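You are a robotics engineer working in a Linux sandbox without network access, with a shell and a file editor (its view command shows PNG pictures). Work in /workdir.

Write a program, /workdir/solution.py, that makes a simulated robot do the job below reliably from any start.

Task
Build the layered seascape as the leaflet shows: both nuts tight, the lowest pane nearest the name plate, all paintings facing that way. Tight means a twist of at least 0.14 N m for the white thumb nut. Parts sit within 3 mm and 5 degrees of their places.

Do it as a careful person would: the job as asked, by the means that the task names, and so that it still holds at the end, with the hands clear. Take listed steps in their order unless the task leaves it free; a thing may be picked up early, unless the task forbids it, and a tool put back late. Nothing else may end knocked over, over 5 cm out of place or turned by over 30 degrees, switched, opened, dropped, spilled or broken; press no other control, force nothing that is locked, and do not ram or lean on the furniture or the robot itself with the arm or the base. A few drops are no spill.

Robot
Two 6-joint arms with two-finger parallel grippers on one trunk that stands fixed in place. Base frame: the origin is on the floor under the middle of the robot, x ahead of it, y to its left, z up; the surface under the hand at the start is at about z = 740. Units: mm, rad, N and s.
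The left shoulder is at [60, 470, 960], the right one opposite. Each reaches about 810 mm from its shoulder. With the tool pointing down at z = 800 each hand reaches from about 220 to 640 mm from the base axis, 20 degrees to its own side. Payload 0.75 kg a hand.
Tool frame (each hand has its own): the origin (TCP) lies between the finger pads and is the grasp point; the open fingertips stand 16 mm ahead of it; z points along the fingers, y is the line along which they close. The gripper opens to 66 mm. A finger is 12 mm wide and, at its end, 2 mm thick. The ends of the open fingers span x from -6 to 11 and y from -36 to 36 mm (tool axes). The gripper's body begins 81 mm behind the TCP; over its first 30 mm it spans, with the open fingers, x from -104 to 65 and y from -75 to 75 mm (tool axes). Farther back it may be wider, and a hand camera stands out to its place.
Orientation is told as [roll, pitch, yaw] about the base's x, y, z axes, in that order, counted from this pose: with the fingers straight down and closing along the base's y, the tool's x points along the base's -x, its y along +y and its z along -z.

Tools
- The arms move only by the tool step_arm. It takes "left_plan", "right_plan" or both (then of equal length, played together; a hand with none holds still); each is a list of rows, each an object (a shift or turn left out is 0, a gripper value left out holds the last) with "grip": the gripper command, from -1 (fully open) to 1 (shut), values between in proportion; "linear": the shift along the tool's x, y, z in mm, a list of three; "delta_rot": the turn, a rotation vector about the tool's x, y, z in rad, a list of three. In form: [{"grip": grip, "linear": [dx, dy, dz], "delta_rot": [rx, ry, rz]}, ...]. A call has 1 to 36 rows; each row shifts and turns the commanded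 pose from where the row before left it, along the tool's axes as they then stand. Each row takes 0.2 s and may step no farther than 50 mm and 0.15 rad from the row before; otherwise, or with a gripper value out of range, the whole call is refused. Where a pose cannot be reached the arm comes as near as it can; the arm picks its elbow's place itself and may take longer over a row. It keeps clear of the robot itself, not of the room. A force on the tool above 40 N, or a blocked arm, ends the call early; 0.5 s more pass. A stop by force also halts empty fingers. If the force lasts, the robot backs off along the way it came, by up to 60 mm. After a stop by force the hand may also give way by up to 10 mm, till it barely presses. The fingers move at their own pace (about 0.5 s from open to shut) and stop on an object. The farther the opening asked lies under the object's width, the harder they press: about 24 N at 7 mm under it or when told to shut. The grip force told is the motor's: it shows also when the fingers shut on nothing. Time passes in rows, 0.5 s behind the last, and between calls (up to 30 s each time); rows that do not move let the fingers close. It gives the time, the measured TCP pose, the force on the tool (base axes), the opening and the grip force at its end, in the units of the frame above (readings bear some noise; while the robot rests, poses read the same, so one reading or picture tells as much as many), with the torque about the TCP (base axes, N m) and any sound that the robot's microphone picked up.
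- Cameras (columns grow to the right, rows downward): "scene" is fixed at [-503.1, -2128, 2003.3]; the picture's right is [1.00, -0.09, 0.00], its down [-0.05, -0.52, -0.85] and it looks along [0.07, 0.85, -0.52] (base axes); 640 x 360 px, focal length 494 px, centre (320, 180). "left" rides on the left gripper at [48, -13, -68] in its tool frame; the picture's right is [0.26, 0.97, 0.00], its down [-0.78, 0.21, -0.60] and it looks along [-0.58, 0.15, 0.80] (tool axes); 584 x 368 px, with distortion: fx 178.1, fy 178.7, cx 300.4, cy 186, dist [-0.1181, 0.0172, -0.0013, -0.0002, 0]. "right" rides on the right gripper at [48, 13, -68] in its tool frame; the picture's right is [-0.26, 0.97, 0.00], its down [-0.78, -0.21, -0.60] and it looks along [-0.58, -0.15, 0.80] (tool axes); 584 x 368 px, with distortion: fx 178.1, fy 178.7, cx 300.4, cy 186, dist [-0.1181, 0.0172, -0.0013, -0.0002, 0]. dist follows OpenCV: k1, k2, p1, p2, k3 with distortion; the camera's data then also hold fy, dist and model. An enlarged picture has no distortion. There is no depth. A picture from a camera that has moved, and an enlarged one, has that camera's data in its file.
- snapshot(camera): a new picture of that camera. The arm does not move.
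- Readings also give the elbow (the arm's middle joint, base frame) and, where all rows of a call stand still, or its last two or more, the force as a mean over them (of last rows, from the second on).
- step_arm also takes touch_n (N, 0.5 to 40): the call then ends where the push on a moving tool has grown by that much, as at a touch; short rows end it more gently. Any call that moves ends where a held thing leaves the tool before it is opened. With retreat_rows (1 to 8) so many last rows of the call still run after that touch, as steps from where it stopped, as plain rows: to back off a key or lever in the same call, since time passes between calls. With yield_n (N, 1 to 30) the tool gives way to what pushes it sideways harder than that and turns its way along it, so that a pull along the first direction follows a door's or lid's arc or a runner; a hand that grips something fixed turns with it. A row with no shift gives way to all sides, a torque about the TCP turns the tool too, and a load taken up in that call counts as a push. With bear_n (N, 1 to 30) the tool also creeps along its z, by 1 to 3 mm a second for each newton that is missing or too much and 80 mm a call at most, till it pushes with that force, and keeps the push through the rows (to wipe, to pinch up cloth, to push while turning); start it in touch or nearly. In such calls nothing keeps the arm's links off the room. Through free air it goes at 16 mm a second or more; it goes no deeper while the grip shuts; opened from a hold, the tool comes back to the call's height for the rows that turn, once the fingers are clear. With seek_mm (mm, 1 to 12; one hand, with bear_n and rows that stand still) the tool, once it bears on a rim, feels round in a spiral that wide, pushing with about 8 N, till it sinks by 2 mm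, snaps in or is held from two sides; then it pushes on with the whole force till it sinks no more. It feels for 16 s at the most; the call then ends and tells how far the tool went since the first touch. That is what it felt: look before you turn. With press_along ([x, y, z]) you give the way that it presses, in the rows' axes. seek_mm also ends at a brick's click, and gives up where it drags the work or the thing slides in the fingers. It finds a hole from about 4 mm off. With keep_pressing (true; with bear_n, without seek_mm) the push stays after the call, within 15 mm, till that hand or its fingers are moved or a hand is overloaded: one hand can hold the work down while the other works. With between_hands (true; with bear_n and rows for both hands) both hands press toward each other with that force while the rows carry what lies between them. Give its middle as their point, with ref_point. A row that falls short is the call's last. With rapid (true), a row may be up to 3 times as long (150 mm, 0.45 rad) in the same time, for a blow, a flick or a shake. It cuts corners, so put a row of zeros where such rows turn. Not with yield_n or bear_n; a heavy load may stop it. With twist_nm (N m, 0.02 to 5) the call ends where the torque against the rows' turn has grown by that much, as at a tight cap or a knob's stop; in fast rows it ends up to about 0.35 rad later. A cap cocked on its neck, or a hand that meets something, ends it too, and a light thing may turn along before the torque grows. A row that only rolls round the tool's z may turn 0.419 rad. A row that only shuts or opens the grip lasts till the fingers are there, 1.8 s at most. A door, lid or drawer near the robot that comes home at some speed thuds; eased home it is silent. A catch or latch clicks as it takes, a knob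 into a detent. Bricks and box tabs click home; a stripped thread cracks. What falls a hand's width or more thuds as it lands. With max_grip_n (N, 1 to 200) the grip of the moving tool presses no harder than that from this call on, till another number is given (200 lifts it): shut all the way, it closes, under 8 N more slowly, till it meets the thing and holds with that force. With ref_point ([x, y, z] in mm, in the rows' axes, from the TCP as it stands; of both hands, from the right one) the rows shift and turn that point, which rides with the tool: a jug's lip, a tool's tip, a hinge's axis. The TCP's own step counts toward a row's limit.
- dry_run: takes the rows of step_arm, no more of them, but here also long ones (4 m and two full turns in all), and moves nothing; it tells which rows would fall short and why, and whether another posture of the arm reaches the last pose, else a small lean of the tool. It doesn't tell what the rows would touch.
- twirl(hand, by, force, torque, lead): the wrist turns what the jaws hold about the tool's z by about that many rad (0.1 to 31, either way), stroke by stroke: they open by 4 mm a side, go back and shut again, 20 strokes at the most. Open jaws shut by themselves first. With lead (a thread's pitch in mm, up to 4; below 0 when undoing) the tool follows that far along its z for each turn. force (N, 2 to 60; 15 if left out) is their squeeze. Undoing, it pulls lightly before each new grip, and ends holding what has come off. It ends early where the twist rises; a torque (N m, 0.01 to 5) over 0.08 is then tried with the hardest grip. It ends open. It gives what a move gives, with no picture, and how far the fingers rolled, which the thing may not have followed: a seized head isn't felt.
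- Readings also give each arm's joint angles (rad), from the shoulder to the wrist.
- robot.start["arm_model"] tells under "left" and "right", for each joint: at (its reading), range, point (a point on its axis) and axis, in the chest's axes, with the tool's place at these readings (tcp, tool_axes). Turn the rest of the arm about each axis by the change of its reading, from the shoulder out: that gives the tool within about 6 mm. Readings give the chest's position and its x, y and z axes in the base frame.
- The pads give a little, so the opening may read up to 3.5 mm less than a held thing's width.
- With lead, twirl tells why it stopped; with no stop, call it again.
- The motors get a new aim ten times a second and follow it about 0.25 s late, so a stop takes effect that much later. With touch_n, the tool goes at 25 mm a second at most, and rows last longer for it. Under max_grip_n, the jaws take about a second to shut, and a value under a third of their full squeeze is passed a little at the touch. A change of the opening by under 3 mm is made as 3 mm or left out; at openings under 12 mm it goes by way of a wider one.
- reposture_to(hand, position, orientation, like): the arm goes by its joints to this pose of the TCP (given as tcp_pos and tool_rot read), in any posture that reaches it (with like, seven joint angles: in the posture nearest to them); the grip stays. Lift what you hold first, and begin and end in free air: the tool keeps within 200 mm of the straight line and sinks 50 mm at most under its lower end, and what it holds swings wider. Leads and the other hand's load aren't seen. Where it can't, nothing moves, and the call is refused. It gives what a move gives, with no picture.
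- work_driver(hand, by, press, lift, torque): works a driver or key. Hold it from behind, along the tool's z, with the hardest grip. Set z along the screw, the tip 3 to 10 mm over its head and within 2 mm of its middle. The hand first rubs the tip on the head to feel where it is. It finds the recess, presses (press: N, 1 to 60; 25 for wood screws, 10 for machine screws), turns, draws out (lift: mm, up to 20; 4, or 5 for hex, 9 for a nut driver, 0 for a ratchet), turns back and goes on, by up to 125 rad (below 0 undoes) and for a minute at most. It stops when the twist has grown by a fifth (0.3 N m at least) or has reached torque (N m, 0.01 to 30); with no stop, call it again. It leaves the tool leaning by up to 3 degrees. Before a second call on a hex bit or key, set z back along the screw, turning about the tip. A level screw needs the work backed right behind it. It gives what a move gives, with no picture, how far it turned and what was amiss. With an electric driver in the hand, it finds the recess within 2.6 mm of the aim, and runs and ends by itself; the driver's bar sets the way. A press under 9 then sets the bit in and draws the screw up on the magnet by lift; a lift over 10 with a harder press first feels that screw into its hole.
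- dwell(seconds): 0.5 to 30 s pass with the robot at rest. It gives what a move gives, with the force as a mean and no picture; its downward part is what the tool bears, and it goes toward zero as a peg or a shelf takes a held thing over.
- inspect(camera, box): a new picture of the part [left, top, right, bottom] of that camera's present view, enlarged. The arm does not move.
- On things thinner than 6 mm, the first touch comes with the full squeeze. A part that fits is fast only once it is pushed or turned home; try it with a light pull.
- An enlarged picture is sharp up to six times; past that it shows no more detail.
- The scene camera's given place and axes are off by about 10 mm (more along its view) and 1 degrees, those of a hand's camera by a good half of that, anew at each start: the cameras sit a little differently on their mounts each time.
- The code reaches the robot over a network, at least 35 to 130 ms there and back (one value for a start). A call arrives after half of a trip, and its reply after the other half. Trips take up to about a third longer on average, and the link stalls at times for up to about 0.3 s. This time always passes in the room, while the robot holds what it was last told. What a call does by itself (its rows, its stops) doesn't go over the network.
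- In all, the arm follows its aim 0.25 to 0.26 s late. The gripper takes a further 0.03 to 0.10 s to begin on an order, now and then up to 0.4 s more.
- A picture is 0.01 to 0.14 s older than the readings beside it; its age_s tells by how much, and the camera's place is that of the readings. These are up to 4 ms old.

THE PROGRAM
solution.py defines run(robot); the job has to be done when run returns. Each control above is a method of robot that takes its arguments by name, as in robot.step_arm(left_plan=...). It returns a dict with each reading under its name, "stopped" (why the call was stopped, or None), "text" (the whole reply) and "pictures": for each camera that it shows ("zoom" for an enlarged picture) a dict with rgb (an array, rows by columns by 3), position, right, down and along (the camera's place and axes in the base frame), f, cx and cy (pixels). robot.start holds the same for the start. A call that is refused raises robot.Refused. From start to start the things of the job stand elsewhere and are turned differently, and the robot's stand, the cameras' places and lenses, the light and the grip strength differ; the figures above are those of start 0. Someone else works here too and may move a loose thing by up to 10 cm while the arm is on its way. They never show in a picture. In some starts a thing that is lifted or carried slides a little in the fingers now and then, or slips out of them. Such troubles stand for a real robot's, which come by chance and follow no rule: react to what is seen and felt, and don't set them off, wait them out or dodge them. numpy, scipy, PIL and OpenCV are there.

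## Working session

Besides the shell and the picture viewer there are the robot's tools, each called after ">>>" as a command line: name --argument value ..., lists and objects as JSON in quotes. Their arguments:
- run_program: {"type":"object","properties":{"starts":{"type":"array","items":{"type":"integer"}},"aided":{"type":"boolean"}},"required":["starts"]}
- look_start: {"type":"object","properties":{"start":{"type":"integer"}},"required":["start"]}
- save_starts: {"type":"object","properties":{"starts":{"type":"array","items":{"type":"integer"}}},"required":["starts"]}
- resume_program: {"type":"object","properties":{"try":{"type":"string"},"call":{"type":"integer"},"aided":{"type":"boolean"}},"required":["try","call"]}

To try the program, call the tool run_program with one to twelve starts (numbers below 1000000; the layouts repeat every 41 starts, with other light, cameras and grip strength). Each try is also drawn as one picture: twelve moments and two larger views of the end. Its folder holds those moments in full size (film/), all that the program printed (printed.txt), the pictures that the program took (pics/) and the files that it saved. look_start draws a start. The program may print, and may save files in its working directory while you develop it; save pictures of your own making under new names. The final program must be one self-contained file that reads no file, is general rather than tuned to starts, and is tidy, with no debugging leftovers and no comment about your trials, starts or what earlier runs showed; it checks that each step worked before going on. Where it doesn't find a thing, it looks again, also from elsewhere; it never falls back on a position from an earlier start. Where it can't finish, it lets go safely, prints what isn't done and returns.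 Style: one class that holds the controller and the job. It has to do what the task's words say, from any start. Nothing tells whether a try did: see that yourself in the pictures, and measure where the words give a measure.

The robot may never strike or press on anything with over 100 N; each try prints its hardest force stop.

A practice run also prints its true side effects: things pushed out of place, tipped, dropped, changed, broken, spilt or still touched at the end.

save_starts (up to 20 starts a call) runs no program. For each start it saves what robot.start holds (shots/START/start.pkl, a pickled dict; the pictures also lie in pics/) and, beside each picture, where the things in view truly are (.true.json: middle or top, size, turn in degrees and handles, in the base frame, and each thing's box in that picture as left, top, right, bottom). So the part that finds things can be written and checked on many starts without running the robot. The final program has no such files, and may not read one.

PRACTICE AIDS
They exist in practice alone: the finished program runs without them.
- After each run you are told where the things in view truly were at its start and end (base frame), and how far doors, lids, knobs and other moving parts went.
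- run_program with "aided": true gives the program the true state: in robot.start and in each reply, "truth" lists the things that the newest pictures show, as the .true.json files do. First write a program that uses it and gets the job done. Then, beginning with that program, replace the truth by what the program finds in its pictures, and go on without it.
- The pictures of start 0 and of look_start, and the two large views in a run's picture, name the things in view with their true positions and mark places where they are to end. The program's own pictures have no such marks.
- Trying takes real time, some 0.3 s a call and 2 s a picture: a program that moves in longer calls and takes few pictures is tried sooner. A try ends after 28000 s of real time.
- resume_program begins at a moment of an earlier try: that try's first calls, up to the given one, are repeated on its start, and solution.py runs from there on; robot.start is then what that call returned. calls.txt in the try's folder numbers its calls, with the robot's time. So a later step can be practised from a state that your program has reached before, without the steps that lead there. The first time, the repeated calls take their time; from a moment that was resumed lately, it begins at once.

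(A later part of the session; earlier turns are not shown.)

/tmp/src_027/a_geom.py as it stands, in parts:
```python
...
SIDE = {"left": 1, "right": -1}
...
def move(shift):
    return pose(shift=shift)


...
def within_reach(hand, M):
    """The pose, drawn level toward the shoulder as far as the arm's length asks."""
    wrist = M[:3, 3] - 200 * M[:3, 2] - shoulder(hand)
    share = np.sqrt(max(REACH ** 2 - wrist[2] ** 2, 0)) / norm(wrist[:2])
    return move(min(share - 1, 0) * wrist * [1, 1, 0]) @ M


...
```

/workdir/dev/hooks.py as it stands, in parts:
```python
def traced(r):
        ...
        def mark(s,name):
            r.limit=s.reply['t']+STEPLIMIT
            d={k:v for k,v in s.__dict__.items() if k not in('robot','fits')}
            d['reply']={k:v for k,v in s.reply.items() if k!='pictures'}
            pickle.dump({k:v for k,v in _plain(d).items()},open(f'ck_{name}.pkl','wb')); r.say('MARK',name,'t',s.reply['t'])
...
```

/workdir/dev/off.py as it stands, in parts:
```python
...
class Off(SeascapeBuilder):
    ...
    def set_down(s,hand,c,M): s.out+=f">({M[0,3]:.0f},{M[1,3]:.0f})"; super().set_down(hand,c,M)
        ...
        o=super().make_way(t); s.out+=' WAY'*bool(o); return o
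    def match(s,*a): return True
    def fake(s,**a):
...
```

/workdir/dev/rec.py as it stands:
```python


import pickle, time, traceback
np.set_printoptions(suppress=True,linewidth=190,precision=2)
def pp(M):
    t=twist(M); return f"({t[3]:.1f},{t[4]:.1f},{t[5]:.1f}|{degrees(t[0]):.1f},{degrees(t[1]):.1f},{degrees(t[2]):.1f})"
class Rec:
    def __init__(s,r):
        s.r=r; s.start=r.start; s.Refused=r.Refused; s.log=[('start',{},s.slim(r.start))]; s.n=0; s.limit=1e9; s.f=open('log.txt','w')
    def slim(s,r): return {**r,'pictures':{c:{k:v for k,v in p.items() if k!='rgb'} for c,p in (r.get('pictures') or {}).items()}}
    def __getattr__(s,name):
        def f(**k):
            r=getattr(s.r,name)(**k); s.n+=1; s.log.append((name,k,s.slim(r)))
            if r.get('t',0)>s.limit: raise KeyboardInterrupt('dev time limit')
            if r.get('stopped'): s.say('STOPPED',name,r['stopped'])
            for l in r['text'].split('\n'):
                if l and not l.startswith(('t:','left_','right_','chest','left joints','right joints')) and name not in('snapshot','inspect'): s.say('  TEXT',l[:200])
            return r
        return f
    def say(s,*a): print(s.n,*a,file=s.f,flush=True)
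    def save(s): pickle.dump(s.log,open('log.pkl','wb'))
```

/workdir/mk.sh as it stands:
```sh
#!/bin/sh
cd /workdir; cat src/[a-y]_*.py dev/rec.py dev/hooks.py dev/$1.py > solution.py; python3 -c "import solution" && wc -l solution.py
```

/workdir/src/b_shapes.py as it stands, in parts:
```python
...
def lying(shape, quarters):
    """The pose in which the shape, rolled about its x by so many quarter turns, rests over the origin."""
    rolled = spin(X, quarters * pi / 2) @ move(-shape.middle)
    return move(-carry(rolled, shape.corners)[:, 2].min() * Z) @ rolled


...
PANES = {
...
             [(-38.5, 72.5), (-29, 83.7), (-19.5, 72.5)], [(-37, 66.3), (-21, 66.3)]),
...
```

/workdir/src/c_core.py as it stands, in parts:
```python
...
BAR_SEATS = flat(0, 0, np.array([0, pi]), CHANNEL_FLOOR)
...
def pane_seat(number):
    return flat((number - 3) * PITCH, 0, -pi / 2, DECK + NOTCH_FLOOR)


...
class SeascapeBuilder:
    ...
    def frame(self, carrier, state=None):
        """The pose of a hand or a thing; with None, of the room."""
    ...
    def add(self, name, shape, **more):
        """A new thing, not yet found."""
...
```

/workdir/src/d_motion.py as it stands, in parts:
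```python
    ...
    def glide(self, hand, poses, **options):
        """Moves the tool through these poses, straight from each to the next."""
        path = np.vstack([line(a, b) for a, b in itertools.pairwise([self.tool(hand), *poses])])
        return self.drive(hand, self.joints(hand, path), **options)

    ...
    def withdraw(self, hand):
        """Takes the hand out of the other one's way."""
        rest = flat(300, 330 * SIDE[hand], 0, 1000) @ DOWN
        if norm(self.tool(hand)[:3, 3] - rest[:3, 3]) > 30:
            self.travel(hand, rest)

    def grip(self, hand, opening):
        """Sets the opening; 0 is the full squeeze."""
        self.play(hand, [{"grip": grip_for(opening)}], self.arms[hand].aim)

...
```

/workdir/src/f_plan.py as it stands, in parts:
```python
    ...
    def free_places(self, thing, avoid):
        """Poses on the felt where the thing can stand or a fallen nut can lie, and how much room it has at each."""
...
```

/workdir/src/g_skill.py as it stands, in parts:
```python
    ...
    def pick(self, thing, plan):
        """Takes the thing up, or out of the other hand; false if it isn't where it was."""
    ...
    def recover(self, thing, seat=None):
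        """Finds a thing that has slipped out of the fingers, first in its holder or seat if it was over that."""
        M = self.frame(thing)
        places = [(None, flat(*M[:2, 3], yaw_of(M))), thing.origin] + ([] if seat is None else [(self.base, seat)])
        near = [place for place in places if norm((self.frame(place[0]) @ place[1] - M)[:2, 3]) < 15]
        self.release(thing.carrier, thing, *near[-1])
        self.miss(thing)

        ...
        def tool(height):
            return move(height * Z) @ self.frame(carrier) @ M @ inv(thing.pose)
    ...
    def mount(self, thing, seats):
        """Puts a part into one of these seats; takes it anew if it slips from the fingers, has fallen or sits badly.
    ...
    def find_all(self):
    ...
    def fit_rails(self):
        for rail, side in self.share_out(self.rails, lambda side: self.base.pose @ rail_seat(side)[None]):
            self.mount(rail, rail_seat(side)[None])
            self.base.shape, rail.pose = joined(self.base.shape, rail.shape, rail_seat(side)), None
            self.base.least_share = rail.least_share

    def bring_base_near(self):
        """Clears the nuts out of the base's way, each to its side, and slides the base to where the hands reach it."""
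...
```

```bash
cd /workdir; cat src/b_shapes.py
```

```text
# ---------------------------------------------------------------- shapes

def box(x0, x1, y0, y1, z0, z1):
    return np.array(list(itertools.product((x0, x1), (y0, y1), (z0, z1))), float)


def rod(x, y, *rings, sides=16):
    """A solid of revolution from its (radius, height) rings."""
    angles = np.arange(sides) * 2 * pi / sides
    return np.array([[x + r * np.cos(a), y + r * np.sin(a), z] for r, z in rings for a in angles])


def oval(x, y, half_x, half_y):
    angles = np.linspace(0, 2 * pi, 17)
    return np.c_[x + half_x * np.cos(angles), y + half_y * np.sin(angles)]


def ripple(level, swing, crest, period):
    """A wavy line across a painting."""
    x = np.linspace(-58.5, 58.5, 41)
    return np.c_[x, level + swing * np.cos(2 * pi * (x - crest) / period)]


def tint(colours):
    """Colours without their brightness."""
    logs = np.log(np.add(colours, 10))
    return logs - logs.mean(-1, keepdims=True)


def planes_of(corners):
    planes = ConvexHull(corners).equations
    return planes[np.unique(np.round(planes, 4) + 0.0, axis=0, return_index=True)[1]]


def edge_samples(a, b, left, right, step):
    """Rows of point, stretch of edge, and the normals on its two sides."""
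    count = max(1, round(norm(b - a) / step))
    return [np.r_[a + (b - a) * (k + 0.5) / count, (b - a) / count, left, right] for k in range(count)]


def model(solids, marks=(), step=2.5, coarse=None, seen_from=(Z, Z)):
    """The edges of a union of convex solids, and the lines that are drawn on it and seen from these sides.

    The coarse boxes stand for the shape where it hides or hinders something.
    """
    hulls = [planes_of(corners) for corners in solids]
    rows, owner = [], []
    for number, corners in enumerate(solids):
        hull = ConvexHull(corners)
        normals = hull.equations[:, :3]
        for face, corner in itertools.product(range(len(normals)), range(3)):
            beside = hull.neighbors[face, corner]
            if beside > face and normals[face] @ normals[beside] < 0.9999:
                ends = corners[np.delete(hull.simplices[face], corner)]
                rows += edge_samples(*ends, normals[face], normals[beside], step)
        owner += [number] * (len(rows) - len(owner))
    rows, owner = np.array(rows), np.array(owner)
    angles = (np.arange(24)[:, None] + 0.37) * pi / 12
    across = np.cross(rows[:, 3:6] / norm(rows[:, 3:6], axis=1)[:, None], rows[:, 6:9])
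    probes = rows[:, None, :3] + 0.1 * (np.cos(angles) * rows[:, None, 6:9] + np.sin(angles) * across[:, None])
    inside = np.array([(probes @ h[:, :3].T + h[:, 3] < 1e-6).all(2) for h in hulls])
    filled = inside.any(0).sum(1)
    joint = filled > inside[owner, np.arange(len(rows))].sum(1)
    rows[joint, 6:] = 0
    rows = list(rows[~joint | ((filled != 12) & (filled < 23))])
    for mark in marks:
        for a, b in itertools.pairwise(mark):
            rows += edge_samples(a, b, *seen_from, step)
    rows = np.array(rows)
    bend = (rows[:, 6:9] * rows[:, 9:]).sum(1)
    coarse = coarse or [np.vstack(solids)]
    return Record(points=rows[:, :3], along=rows[:, 3:6], left=rows[:, 6:9], right=rows[:, 9:],
                  smooth=(bend > 0.9) & (bend < 0.9999), hulls=hulls,
                  corners=coarse[0], middle=(coarse[0].min(0) + coarse[0].max(0)) / 2,
                  outer=[planes_of(c) for c in coarse], cloud=np.vstack([cloud(c, 2.4 * step) for c in coarse]))


def joined(shape, part, M):
    """The shape with a part fixed to it at M."""
    turn, back = M[:3, :3].T, inv(M)
    rows = dict(points=carry(M, part.points), cloud=carry(M, part.cloud), smooth=part.smooth,
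                along=part.along @ turn, left=part.left @ turn, right=part.right @ turn)
    more = {name: np.concatenate([getattr(shape, name), values]) for name, values in rows.items()}
    for name in ("hulls", "outer"):
        more[name] = getattr(shape, name) + [planes @ back for planes in getattr(part, name)]
    return Record(**{**vars(shape), **more})


def lying(shape, quarters):
    """The pose in which the shape, rolled about its x by so many quarter turns, rests over the origin."""
    rolled = spin(X, quarters * pi / 2) @ move(-shape.middle)
    return move(-carry(rolled, shape.corners)[:, 2].min() * Z) @ rolled


def cloud(corners, step):
    """Points all over the faces of a box."""
    low, high = corners.min(0), corners.max(0)
    grid = np.array(list(itertools.product(*(np.linspace(a, b, 2 + int((b - a) / step)) for a, b in zip(low, high)))))
    return grid[((grid == low) | (grid == high)).any(1)]


def hidden(hulls, eye, points):
    """Which points lie behind one of these convex solids."""
    rays = points - eye
    length = norm(rays, axis=1)
    result = np.zeros(len(points), bool)
    for planes in hulls:
        slope = rays @ planes[:, :3].T / length[:, None]
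        meet = -(planes[:, :3] @ eye + planes[:, 3] + 0.05) / np.where(abs(slope) < 1e-9, 1e-9, slope)
        leave = np.minimum(np.where(slope >= 0, meet, np.inf).min(1), length - 0.4)
        result |= np.where(slope < 0, meet, 0).max(1) < leave
    return result


DECK = 22.0                                 # top of the base
CHANNEL_FLOOR = 13.2
PIN_Y = 71.6
STUD_TOP = 56.0
RAIL_HOLE_Y = 6.0
RAIL_HEIGHT = 26.0
NOTCH_FLOOR = 9.0
PITCH = 22.0                                # from notch to notch

# The panes from the name plate back: height, main colour, the line up to which that goes, and other bold lines.
PANES = {
    "sand": (50, (148, 127, 93), ripple(41.2, 2.65, 22, 142), oval(-19, 21.6, 11.3, 11.3)),
    "surf": (62, (150, 170, 168), ripple(28.5, 1.85, -16, 29), ripple(55, 2.4, -7.6, 29)),
    "wave": (74, (44, 112, 111), ripple(67, 2.85, 0, 46.7), oval(-24.3, 44, 9, 4.1), oval(14.8, 30.7, 9, 4.1)),
    "boat": (86, (42, 57, 114), ripple(70.2, 1.5, 0, 33.4),
             [(-38.5, 72.5), (-29, 83.7), (-19.5, 72.5)], [(-37, 66.3), (-21, 66.3)]),
    "lighthouse": (98, (82, 113, 52), [(-58.5, 71.6), (58.5, 82.9)],
                   [(26.7, 80), (28.1, 93.7), (34.2, 93.7), (35.6, 80)]),
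    "hill": (110, (93, 63, 125), [(-58.5, 97), (-43, 105.8), (-27.3, 96), (-13.7, 100), (6.1, 85.2), (58.5, 81.3)]),
    "sunset": (122, (180, 109, 52), [(-58.5, 120.5), (58.5, 120.5)],
               oval(8, 101.6, 13, 13), [(-58.5, 68.2), (58.5, 68.2)])}
HOLDERS = [(-200, -275), (-215, 275), (-90, -275), (-130, 275), (-45, 275), (25, -295), (47, 295)]


def base_model():
    """The base, which stands on low feet; its name plate is on the face toward -x."""
    solids, pins = [box(-92, 92, -92, 92, 2.8, CHANNEL_FLOOR)], []
    for s in (1, -1):
        solids += [box(-92, 92, 11.7 * s, 92 * s, CHANNEL_FLOOR, DECK),
                   box(75.8 * s, 92 * s, -11.7, 11.7, CHANNEL_FLOOR, DECK)]
        pins += [rod(x, PIN_Y * s, (3, DECK), (3, DECK + 12.6), (1.9, DECK + 14.2)) for x in (-66, 66)]
        pins.append(rod(0, PIN_Y * s, (2.7, DECK), (2.7, STUD_TOP - 0.8), (1.9, STUD_TOP)))
    return model(solids + pins, coarse=[box(-92, 92, -92, 92, 0, DECK)] + pins)


def rail_model():
    """A rail; its notches open toward -y."""
    solids = [box(-86, 86, -4.9, 17, 0, RAIL_HEIGHT), box(-86, 86, -16.5, -4.9, 0, NOTCH_FLOOR)]
    tooth = [(8, NOTCH_FLOOR), (8, RAIL_HEIGHT - 4.1), (6.2, RAIL_HEIGHT + 0.06)]
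    for middle in (np.arange(8) - 3.5) * PITCH:
        solids.append(np.array([[middle + x * s, y, z] for x, z in tooth for s in (1, -1) for y in (-16.5, -4.9)]))
    return model(solids, [np.insert(oval(x, RAIL_HOLE_Y, 3.5, 3.5), 2, RAIL_HEIGHT, 1) for x in (-66, 0, 66)])


def bar_model():
    lamp = np.array([[-3.2, -3.7, 16], [3.2, -3.7, 16], [3.2, 3.7, 16], [-3.2, 3.7, 16], [-3.2, -3.7, 16]])
    return model([box(-74.7, 74.7, -10.8, 10.8, 0.2, 15.4)], [lamp + 21.1 * k * X for k in range(-3, 4)],
                 coarse=[box(-75, 75, -11, 11, 0, 16)])


def nut_model():
    """A thumb nut, its open end down. Only its top has a sharp rim."""
    shape = model([rod(0, 0, (7.9, 0), (7.9, 3.1), sides=32),
                   rod(0, 0, (7.9, 3.1), (10.35, 5.3), (10.35, 16.6), (9.1, 18), sides=32)])
    shape.smooth = shape.points[:, 2] < 17.9
    return shape


def pane_model(height, colour, skyline, *lines):
    """A pane of glass. Its painting is on the face toward -y and shows from both sides.

    It comes with points all over the main colour and points just round it.
    """
    def on_face(points):
        return np.insert(np.array(points, float), 1, -2.5, 1)
    outline = np.vstack([skyline, [(58.5, 1.5), (-58.5, 1.5)], skyline[:1]])
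    shape = model([box(-60, 60, -2.5, 2.5, 0, height)], map(on_face, (outline, *lines)), seen_from=(Y, -Y))
    x = np.r_[-66, np.linspace(-53, 53, 10), 66]
    top = np.interp(x, *np.transpose(skyline))
    z = np.vstack([0 * x - 6, np.outer(np.linspace(0.1, 0.92, 7), top), top + 8])
    points, inside = on_face(np.c_[np.tile(x, 9), z.ravel()]), np.pad(np.ones((7, 10), bool), 1).ravel()
    shape.painted, shape.border, shape.tint, shape.hulls = points[inside], points[~inside], tint(colour), []
    return shape


def board_model():
    """The felt of the board with the pairs of strips that hold the panes."""
    strips = [box(x + 3.1 * s, x + 10.9 * s, y - 35, y + 35, 0, 11.7) for x, y in HOLDERS for s in (1, -1)]
    return model([box(-273, 273, -378.5, 378.5, -0.5, 0)] + strips, step=4, coarse=strips)


def leaflet_model():
    """The leaflet on its stand; z runs up the sheet."""
    return model([box(0, 12, -210, 210, 0, 300)], step=8)


LEAFLET_ON_BOARD = pose(radians(28) * Y, 76 * X)


def finger_corners(side, opening):
    """The wedge of a finger and the bulge behind it, in the tool frame."""
    waist = [[-13.8, 3.4, -20], [12, 3.4, -20], [15.7, 19, -20], [-12, 19, -20]]
    wedge = np.vstack([box(-1, 9, 0, 1.7, 16.2, 16.2), waist])
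    bulge = np.vstack([waist, box(-27, 29, 5, 31, -76, -40)])
    return [(corners + opening / 2 * Y) * [1, side, 1] for corners in (wedge, bulge)]


# The hand in the tool frame: slide, both cameras, wrist.
HAND_SOLIDS = [box(-22, 26, -77, 77, -102, -76), box(20, 66, -26, 26, -92, -64),
               box(-114, -40, -24, 24, -137, -90), box(-42, 42, -42, 42, -245, -102)]
HAND_CLOUD = np.vstack([cloud(corners, 20) for corners in HAND_SOLIDS + [box(-25, 25, -60, 60, -76, 16)]])
PINCH = np.array([3.0, 0, 9])               # where the pads bear


def hand_solids(opening):
    return finger_corners(1, opening) + finger_corners(-1, opening) + HAND_SOLIDS


def grasps(offsets, heights, turns, leans):
    """Tool poses in a thing's frame. The jaws close level; an upright tool is near its own axis."""
    offset, height, turn, lean = (a.ravel() for a in np.meshgrid(offsets, heights, turns, radians(leans)))
    pinch = PINCH - np.outer(lean == 0, PINCH * X / 2)
    return move(np.outer(offset, X) + np.outer(height, Z)) @ spin(Z, turn) @ spin(Y, lean) @ DOWN @ move(-pinch)


def side_grasps(height):
    """Grasps of a pane by either side, square to it or aslant, from deep to shallow."""
    one_side = grasps((49, 53, 57), np.linspace(13, height - 13, 5), 0, (65, 90, 115))
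    return np.vstack([spin(Z, side) @ one_side @ spin(Z, jaws) for side in (0, pi) for jaws in (0, pi)])


def fingers_model(opening):
    """The outlines of the two fingertips."""
    shape = model([finger_corners(side, opening)[0] for side in (1, -1)], step=1.5)
    shape.smooth[:] = True
    near_tip = shape.points[:, 2] > -10
    for field in ("points", "along", "left", "right", "smooth"):
        setattr(shape, field, getattr(shape, field)[near_tip])
    return shape


# ---------------------------------------------------------------- pictures

CLEAR_RAY = np.array([-0.17, 0, 0.985])     # the middle of what a hand camera sees beside the fingers


def project(view, points, lens):
    """Pixels of points given in the camera's frame; lens holds the errors of focal length and centre."""
    xy = points[..., :2] / np.maximum(points[..., 2:], 1e-3)
    r2 = np.minimum((xy * xy).sum(-1, keepdims=True), 25)
    k1, k2, p1, p2, k3 = view.dist
    a, b = xy[..., :1], xy[..., 1:]
    xy = xy * (1 + r2 * (k1 + r2 * (k2 + r2 * k3))) + np.concatenate(
        [2 * p1 * a * b + p2 * (r2 + 2 * a * a), p1 * (r2 + 2 * b * b) + 2 * p2 * a * b], -1)
    return (xy * (1 + lens[..., :1]) + lens[..., 1:]) * view.focal + view.centre


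def sample(image, pixels):
    return cv2.remap(image, pixels[..., 0].astype(np.float32), pixels[..., 1].astype(np.float32),
                     cv2.INTER_LINEAR, borderMode=cv2.BORDER_REPLICATE)


def in_sight(view, points, lens, blockers):
    """Which points of the camera's frame the picture shows."""
    pixels = project(view, points, lens)
    shown = (points[:, 2] > 15) & (pixels > 3).all(1) & (pixels < np.array(view.image.shape[1::-1]) - 4).all(1)
    for hulls, M in blockers:
        back = inv(M)
        shown[shown] = ~hidden(hulls, back[:3, 3], carry(back, points[shown]))
    return shown


def likeness(view, pane, felt):
    """How well each pixel has the pane's main colour, from 0 to 1; the felt at these pixels counts as grey."""
    tints = tint(cv2.GaussianBlur(view.image, (0, 0), 1))
    miss = norm(tints - np.median(sample(tints, felt[None])[0], 0) - pane.tint, axis=2)
    return (1 / (1 + (miss / min(0.02 + 0.5 * norm(pane.tint), 0.27)) ** 4)).astype(np.float32)


def visible_edges(view, shape, M, lens, blockers):
    """The shape's edges in the picture, and how each moves across itself with the pose and the lens.

    Drawn lines don't count where their face is seen edge on.
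    """
    eye = inv(M)[:3, 3]
    rays, drawn = eye - shape.points, abs((shape.left * shape.right).sum(1)) > 0.9999
    left, right = ((rays * normals).sum(1) >= 0.22 * drawn * norm(rays, axis=1) for normals in (shape.left, shape.right))
    pick = np.flatnonzero(np.where(shape.smooth, left != right, left | right))
    pick = pick[in_sight(view, carry(M, shape.points[pick]), lens, blockers)]
    pick = pick[~hidden(shape.hulls, eye, shape.points[pick])]
    if len(pick) < 8:
        return None
    points = shape.points[pick]
    pixels = project(view, carry(M, points), lens)
    along = project(view, carry(M, points + shape.along[pick]), lens) - pixels
    length = norm(along, axis=1) + 1e-9
    normal = along[:, ::-1] * [1, -1] / length[:, None]
    nudges = np.diag([1e-5] * 3 + [1e-3] * 3 + [1e-5] * 3)
    moved = project(view, carry(M @ untwist(nudges[:, :6]), points), lens + nudges[:, None, 6:])
    return Record(pixels=pixels, normal=normal, weight=np.minimum(length, 6) / 6, pick=pick,
                  slope=((moved - pixels) * normal).sum(2).T / nudges.diagonal())


def edge_peaks(view, edges, reach):
    """Offsets and strengths of the best few picture edges across each model edge."""
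    offsets = np.arange(-reach - 1.5, reach + 1.51, 0.5)
    across = edges.pixels[:, None] + offsets[:, None] * edges.normal[:, None]
    along = (edges.normal[:, ::-1] * [1, -1])[:, None]
    profile = sum(sample(view.image, across + k * along) for k in (-1.5, -0.5, 0.5, 1.5)) / 4
    change = norm(profile[:, 4:] - profile[:, :-4], axis=2)
    before, here, after = change[:, :-2], change[:, 1:-1], change[:, 2:]
    contrast = here / (profile[:, 3:-3].mean(2) + 70)
    strength = np.where((here > before) & (here >= after), np.clip((contrast - 0.025) / view.bold, 0, 1), 0)
    offset = offsets[3:-3] + 0.25 * (before - after) / np.minimum(before - 2 * here + after, -1e-6)
    best = np.argsort(-(strength > 0).astype(float) * contrast, axis=1)[:, :3 + int(reach / 8)]
    return np.take_along_axis(offset, best, 1), np.take_along_axis(strength, best, 1)


def fit_edges(view, shape, M, lens, spread, blockers):
    """Fits a shape expected at M in the camera's frame; spread is the covariance of pose and lens.

    Gives the pose and lens found, the share of the edges that the picture
    bears out, and what the picture alone tells about the nine numbers.
    """
    rng = np.random.default_rng(0)
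    prior = inv(spread)
    gone = np.zeros(9)
    for width, starts in ((1.0, 80), (0.3, 24), (0.0, 1), (0.0, 1)):
        edges = visible_edges(view, shape, M, lens, blockers)
        if edges is None:
            return None
        J = edges.slope
        doubt = width * np.percentile(np.sqrt((J @ spread * J).sum(1)), 80)
        reach = np.clip(round(3 * doubt), 3, 50)
        offset, strength = edge_peaks(view, edges, reach)
        steps = rng.standard_normal((starts, 9)) @ np.linalg.cholesky(spread).T * width
        steps[0] = 0
        for scale in np.geomspace(np.clip(doubt / 2, 1.2, 8), 1.0, 8 if width else 3):
            miss = offset - (steps @ J.T)[:, :, None]
            pull = strength / (1 + (miss / scale) ** 2) ** 2
            miss = np.take_along_axis(miss, pull.argmax(2)[..., None], 2)[..., 0]
            pull = pull.max(2) * edges.weight / scale ** 2
            information = (pull[..., None] * J).transpose(0, 2, 1) @ J
            push = (pull * miss) @ J
            step = np.linalg.solve(information + prior, (push - (steps + gone) @ prior)[..., None])[..., 0]
            steps += step
        miss = offset - (steps @ J.T)[:, :, None]
        support = (strength * np.exp(-(miss / 1.2) ** 2)).max(2) @ edges.weight
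        best = np.argmax(support - 0.5 * ((steps + gone) @ prior * (steps + gone)).sum(1))
        M, lens, gone = M @ untwist(steps[best, :6]), lens + steps[best, 6:], gone + steps[best]
    return Record(pose=M, lens=lens, share=support[0] / edges.weight.sum(), size=edges.weight.sum(),
                  information=information[0], push=push[0] - information[0] @ step[0],
                  surprise=np.sqrt(gone @ prior @ gone))


CELL = 2.5                                  # of the top view of the table
GRID = np.stack(np.meshgrid(np.arange(170, 850, CELL), np.arange(-520, 680, CELL), indexing="ij"), -1)


def warmth(logs):
    return logs[..., 0] - logs[..., 2]


def whiteness(logs):
    return logs[..., 2] - 0.5 * abs(warmth(logs) - 0.1)


def brownness(logs):
    return 0.7 * warmth(logs) - logs[..., 1]


def patches(feature, known, size, gap, yaws, count):
    """Rectangles in a top view where the feature is higher than on all four sides: (contrast, x, y, yaw)."""
    side = int(norm(feature.shape)) + 1
    half, rim = np.array(size) / 2 / CELL, 3
    best, best_yaw = np.full(feature.shape, -9.0), np.zeros(feature.shape)
    for yaw in yaws:
        turn = cv2.getRotationMatrix2D((feature.shape[1] / 2, feature.shape[0] / 2), -degrees(yaw), 1)
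        turn[:, 2] += side / 2 - np.array(feature.shape[::-1]) / 2
        layers = cv2.warpAffine(np.dstack([feature * known, known, feature ** 2 * known]).astype(np.float32),
                                turn, (side, side))
        inner = cv2.blur(layers, tuple(int(h * 0.85) * 2 + 1 for h in half[::-1]))
        mean = inner[..., 0] / (inner[..., 1] + 1e-6)
        rough = np.sqrt(np.maximum(inner[..., 2] / (inner[..., 1] + 1e-6) - mean ** 2, 0))
        steps = []
        for axis in (0, 1):
            kernel = [rim, rim]
            kernel[axis] = int(half[1 - axis]) * 2 + 1
            strip = cv2.blur(layers[..., :2], tuple(kernel))
            for sign in (1, -1):
                beside = np.roll(strip, sign * round(half[axis] + gap / CELL + rim / 2), axis)
                steps.append((mean * beside[..., 1] - beside[..., 0]) / np.maximum(beside[..., 1], 0.5))
        score = (np.min(steps, 0) + np.mean(steps, 0) - rough) / 2 * (inner[..., 1] > 0.5)
        score = cv2.warpAffine(score, turn, feature.shape[::-1], flags=cv2.WARP_INVERSE_MAP | cv2.INTER_LINEAR)
        best_yaw[score > best], best = yaw, np.maximum(best, score)
    found = []
    for _ in range(count):
        cell = np.unravel_index(best.argmax(), best.shape)
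        found.append((best[cell], *GRID[cell], best_yaw[cell]))
        best[norm(GRID - GRID[cell], axis=2) < max(size) / 4 + 12] = -9
    return found


def find_board(warm, known):
    """Where the felt's rim and the holders best fit a top view of warmth."""
    side = np.arange(-270.0, 100, 5)
    rims = [(np.c_[side, 0 * side + 380 * s], [0, s]) for s in (1, -1)]
    rims.append((np.c_[np.full(150, -275.0), np.linspace(-375, 375, 150)], [-1, 0]))
    rims += [(np.c_[np.full(12, x - 11.0), np.linspace(y - 25, y + 25, 12)], [1, 0]) for x, y in HOLDERS]
    warmer, colder = (np.vstack([points + 6 * s * np.array(way) for points, way in rims]) for s in (1, -1))
    warm = np.where(known, np.clip(warm, -0.1, 0.6), 0.25).astype(np.float32)
    best = (-np.inf,)
    for yaw in radians(np.arange(-30, 30.1, 1.5)):
        kernel = np.zeros((401, 401), np.float32)
        for points, sign in ((warmer, 1), (colder, -1)):
            np.add.at(kernel, tuple(np.round(points @ spin(Z, yaw)[:2, :2].T / CELL + 200).astype(int).T), sign)
        score = cv2.filter2D(warm, -1, cv2.GaussianBlur(kernel, (0, 0), 1), borderType=cv2.BORDER_REPLICATE)
        best = max(best, (score.max(), *GRID[np.unravel_index(score.argmax(), score.shape)], yaw))
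    return flat(*best[1:])
```

```bash
cd /workdir; cat > dev/k2.py <<'EOF'
def tip(B,thing,quarters,r):
    places,room=B.free_places(thing,np.empty((0,3))); tilted=lying(thing.shape,0.62*quarters)
    plan=B.plan(thing,places@tilted,(60/room[:,None])**2)
    r.say('TIPPING',thing.name,quarters,plan.cost)
    try:
        if plan.cost<np.inf and B.pick(thing,plan): B.set_down(plan.hand,None,places[plan.goal]@tilted)
    except LookupError: B.recover(thing)
def run(robot):
    global MAXSURVEY
    MAXSURVEY=4
    r=Rec(robot); seed=int(abs(r.start['left_tcp_pos'][0]*10+r.start['right_tcp_pos'][1]*1000)); rng=np.random.default_rng(seed)
    try:
        B=traced(r); r.limit=400; pick=B.pick; done=set()
        def pick2(p,plan):
            first=p.kind=='pane' and p.name not in done; ok=pick(p,plan)
            if ok and first:
                done.add(p.name)
                if rng.random()<0.55:
                    h=plan.hand; here=B.tool(h); far=rng.choice([0,0,10,40,90]); way=(B.frame(B.base)@move(-100*X)-here)[:3,3]*[1,1,0]
                    there=move(way/norm(way)*far+[rng.choice([-1,1])*rng.uniform(3,9),0,far/3])@here
                    B.glide(h,[within_reach(h,there)],pace=0.5); r.say('DROPPED',p.name,far); B.grip(h,21)
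            return ok
        B.pick=pick2
        B.find_all(); B.mark('found')
        if rng.random()<0.4: tip(B,B.bar,rng.choice([-1,1]),r)
        B.mount(B.bar,BAR_SEATS); B.mark('bar')
        if rng.random()<0.6: tip(B,B.rails[0],rng.choice([-1,1]),r)
        B.fit_rails(); B.mark('rails'); B.bring_base_near(); B.mark('near')
        for k,n in enumerate(PANES):
            try: B.mount(B.panes[k],pane_seat(k)[None])
            except RuntimeError:
                r.say('FAILED',n,traceback.format_exc()[-300:])
                if any(a.held is not None for a in B.arms.values()): raise
            B.mark(n)
        for h in SIDE: B.withdraw(h)
    except (Exception,KeyboardInterrupt): traceback.print_exc(limit=-2); r.say(traceback.format_exc())
    finally: r.save()
EOF
sed -i 's/def match(s,\*a): return True/def match(s,*a,**k): return True/' dev/off.py
OMP_NUM_THREADS=1 timeout 500 python3 dev/off.py 0 3 & OMP_NUM_THREADS=1 timeout 500 python3 dev/off.py 38 2; wait; ./mk.sh k2
```

```text
38  ligh:r1/16 rail:l0/16 rail:r0/8 nut:l5/42>(299,149) home(386,14) base:r0/24 nut:r0/0 nut:l0/0 sand:r-0/8 <r-30,211> surf:l-0/8 <l-29,216> wave:r-0/8 <r-28,222> boat:l-0/8 <l-28,227> ligh:l-0/8 <l-27,232> hill:r0/24 <r-28,237> suns:l0/24 <l-26,243> sim 736 cpu 10
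0  ligh:l2/24 rail:l0/16 rail:r4/16>(355,-30) rail:r1/32 nut:r0/8>(355,-150) nut:l1/8>(355,170) home(427,15) base:l1/40 nut:r0/0 nut:l0/0 sand:r-0/8 <r-30,211> surf:l-0/8 <l-29,216> wave:r-0/16 <r-28,222> boat:l-0/16 <l-28,227> ligh:l0/16 <l-27,232> hill:r2/32 <r-28,237> suns:l6/40 <l-26,243> sim 806 cpu 18
3  ligh:l0/16 rail:l0/8 rail:r0/16 nut:r0/8>(297,-149) home(384,16) base:l0/24 nut:r0/0 nut:l1/0 sand:r-0/8 <r-30,211> surf:l-0/8 <l-29,216> wave:r-0/8 <r-28,222> boat:l-0/8 <l-28,227> ligh:l-0/8 <l-27,232> hill:r0/24 <r-28,237> suns:l0/24 <l-27,242> sim 738 cpu 10
2  ligh:l0/16 rail:l0/8 rail:r0/24 nut:l1/32>(298,-138) nut:l11/0>(298,182) home(400,27) base:l0/16 nut:r0/0 nut:l0/0 sand:r-0/8 <r-30,211> surf:l-0/8 <l-29,216> wave:r-0/16 <r-28,222> boat:l-0/8 <l-28,227> ligh:l-0/8 <l-27,232> hill:r0/24 <r-28,237> suns:l0/24 <l-26,243> sim 760 cpu 64
2212 solution.py
```

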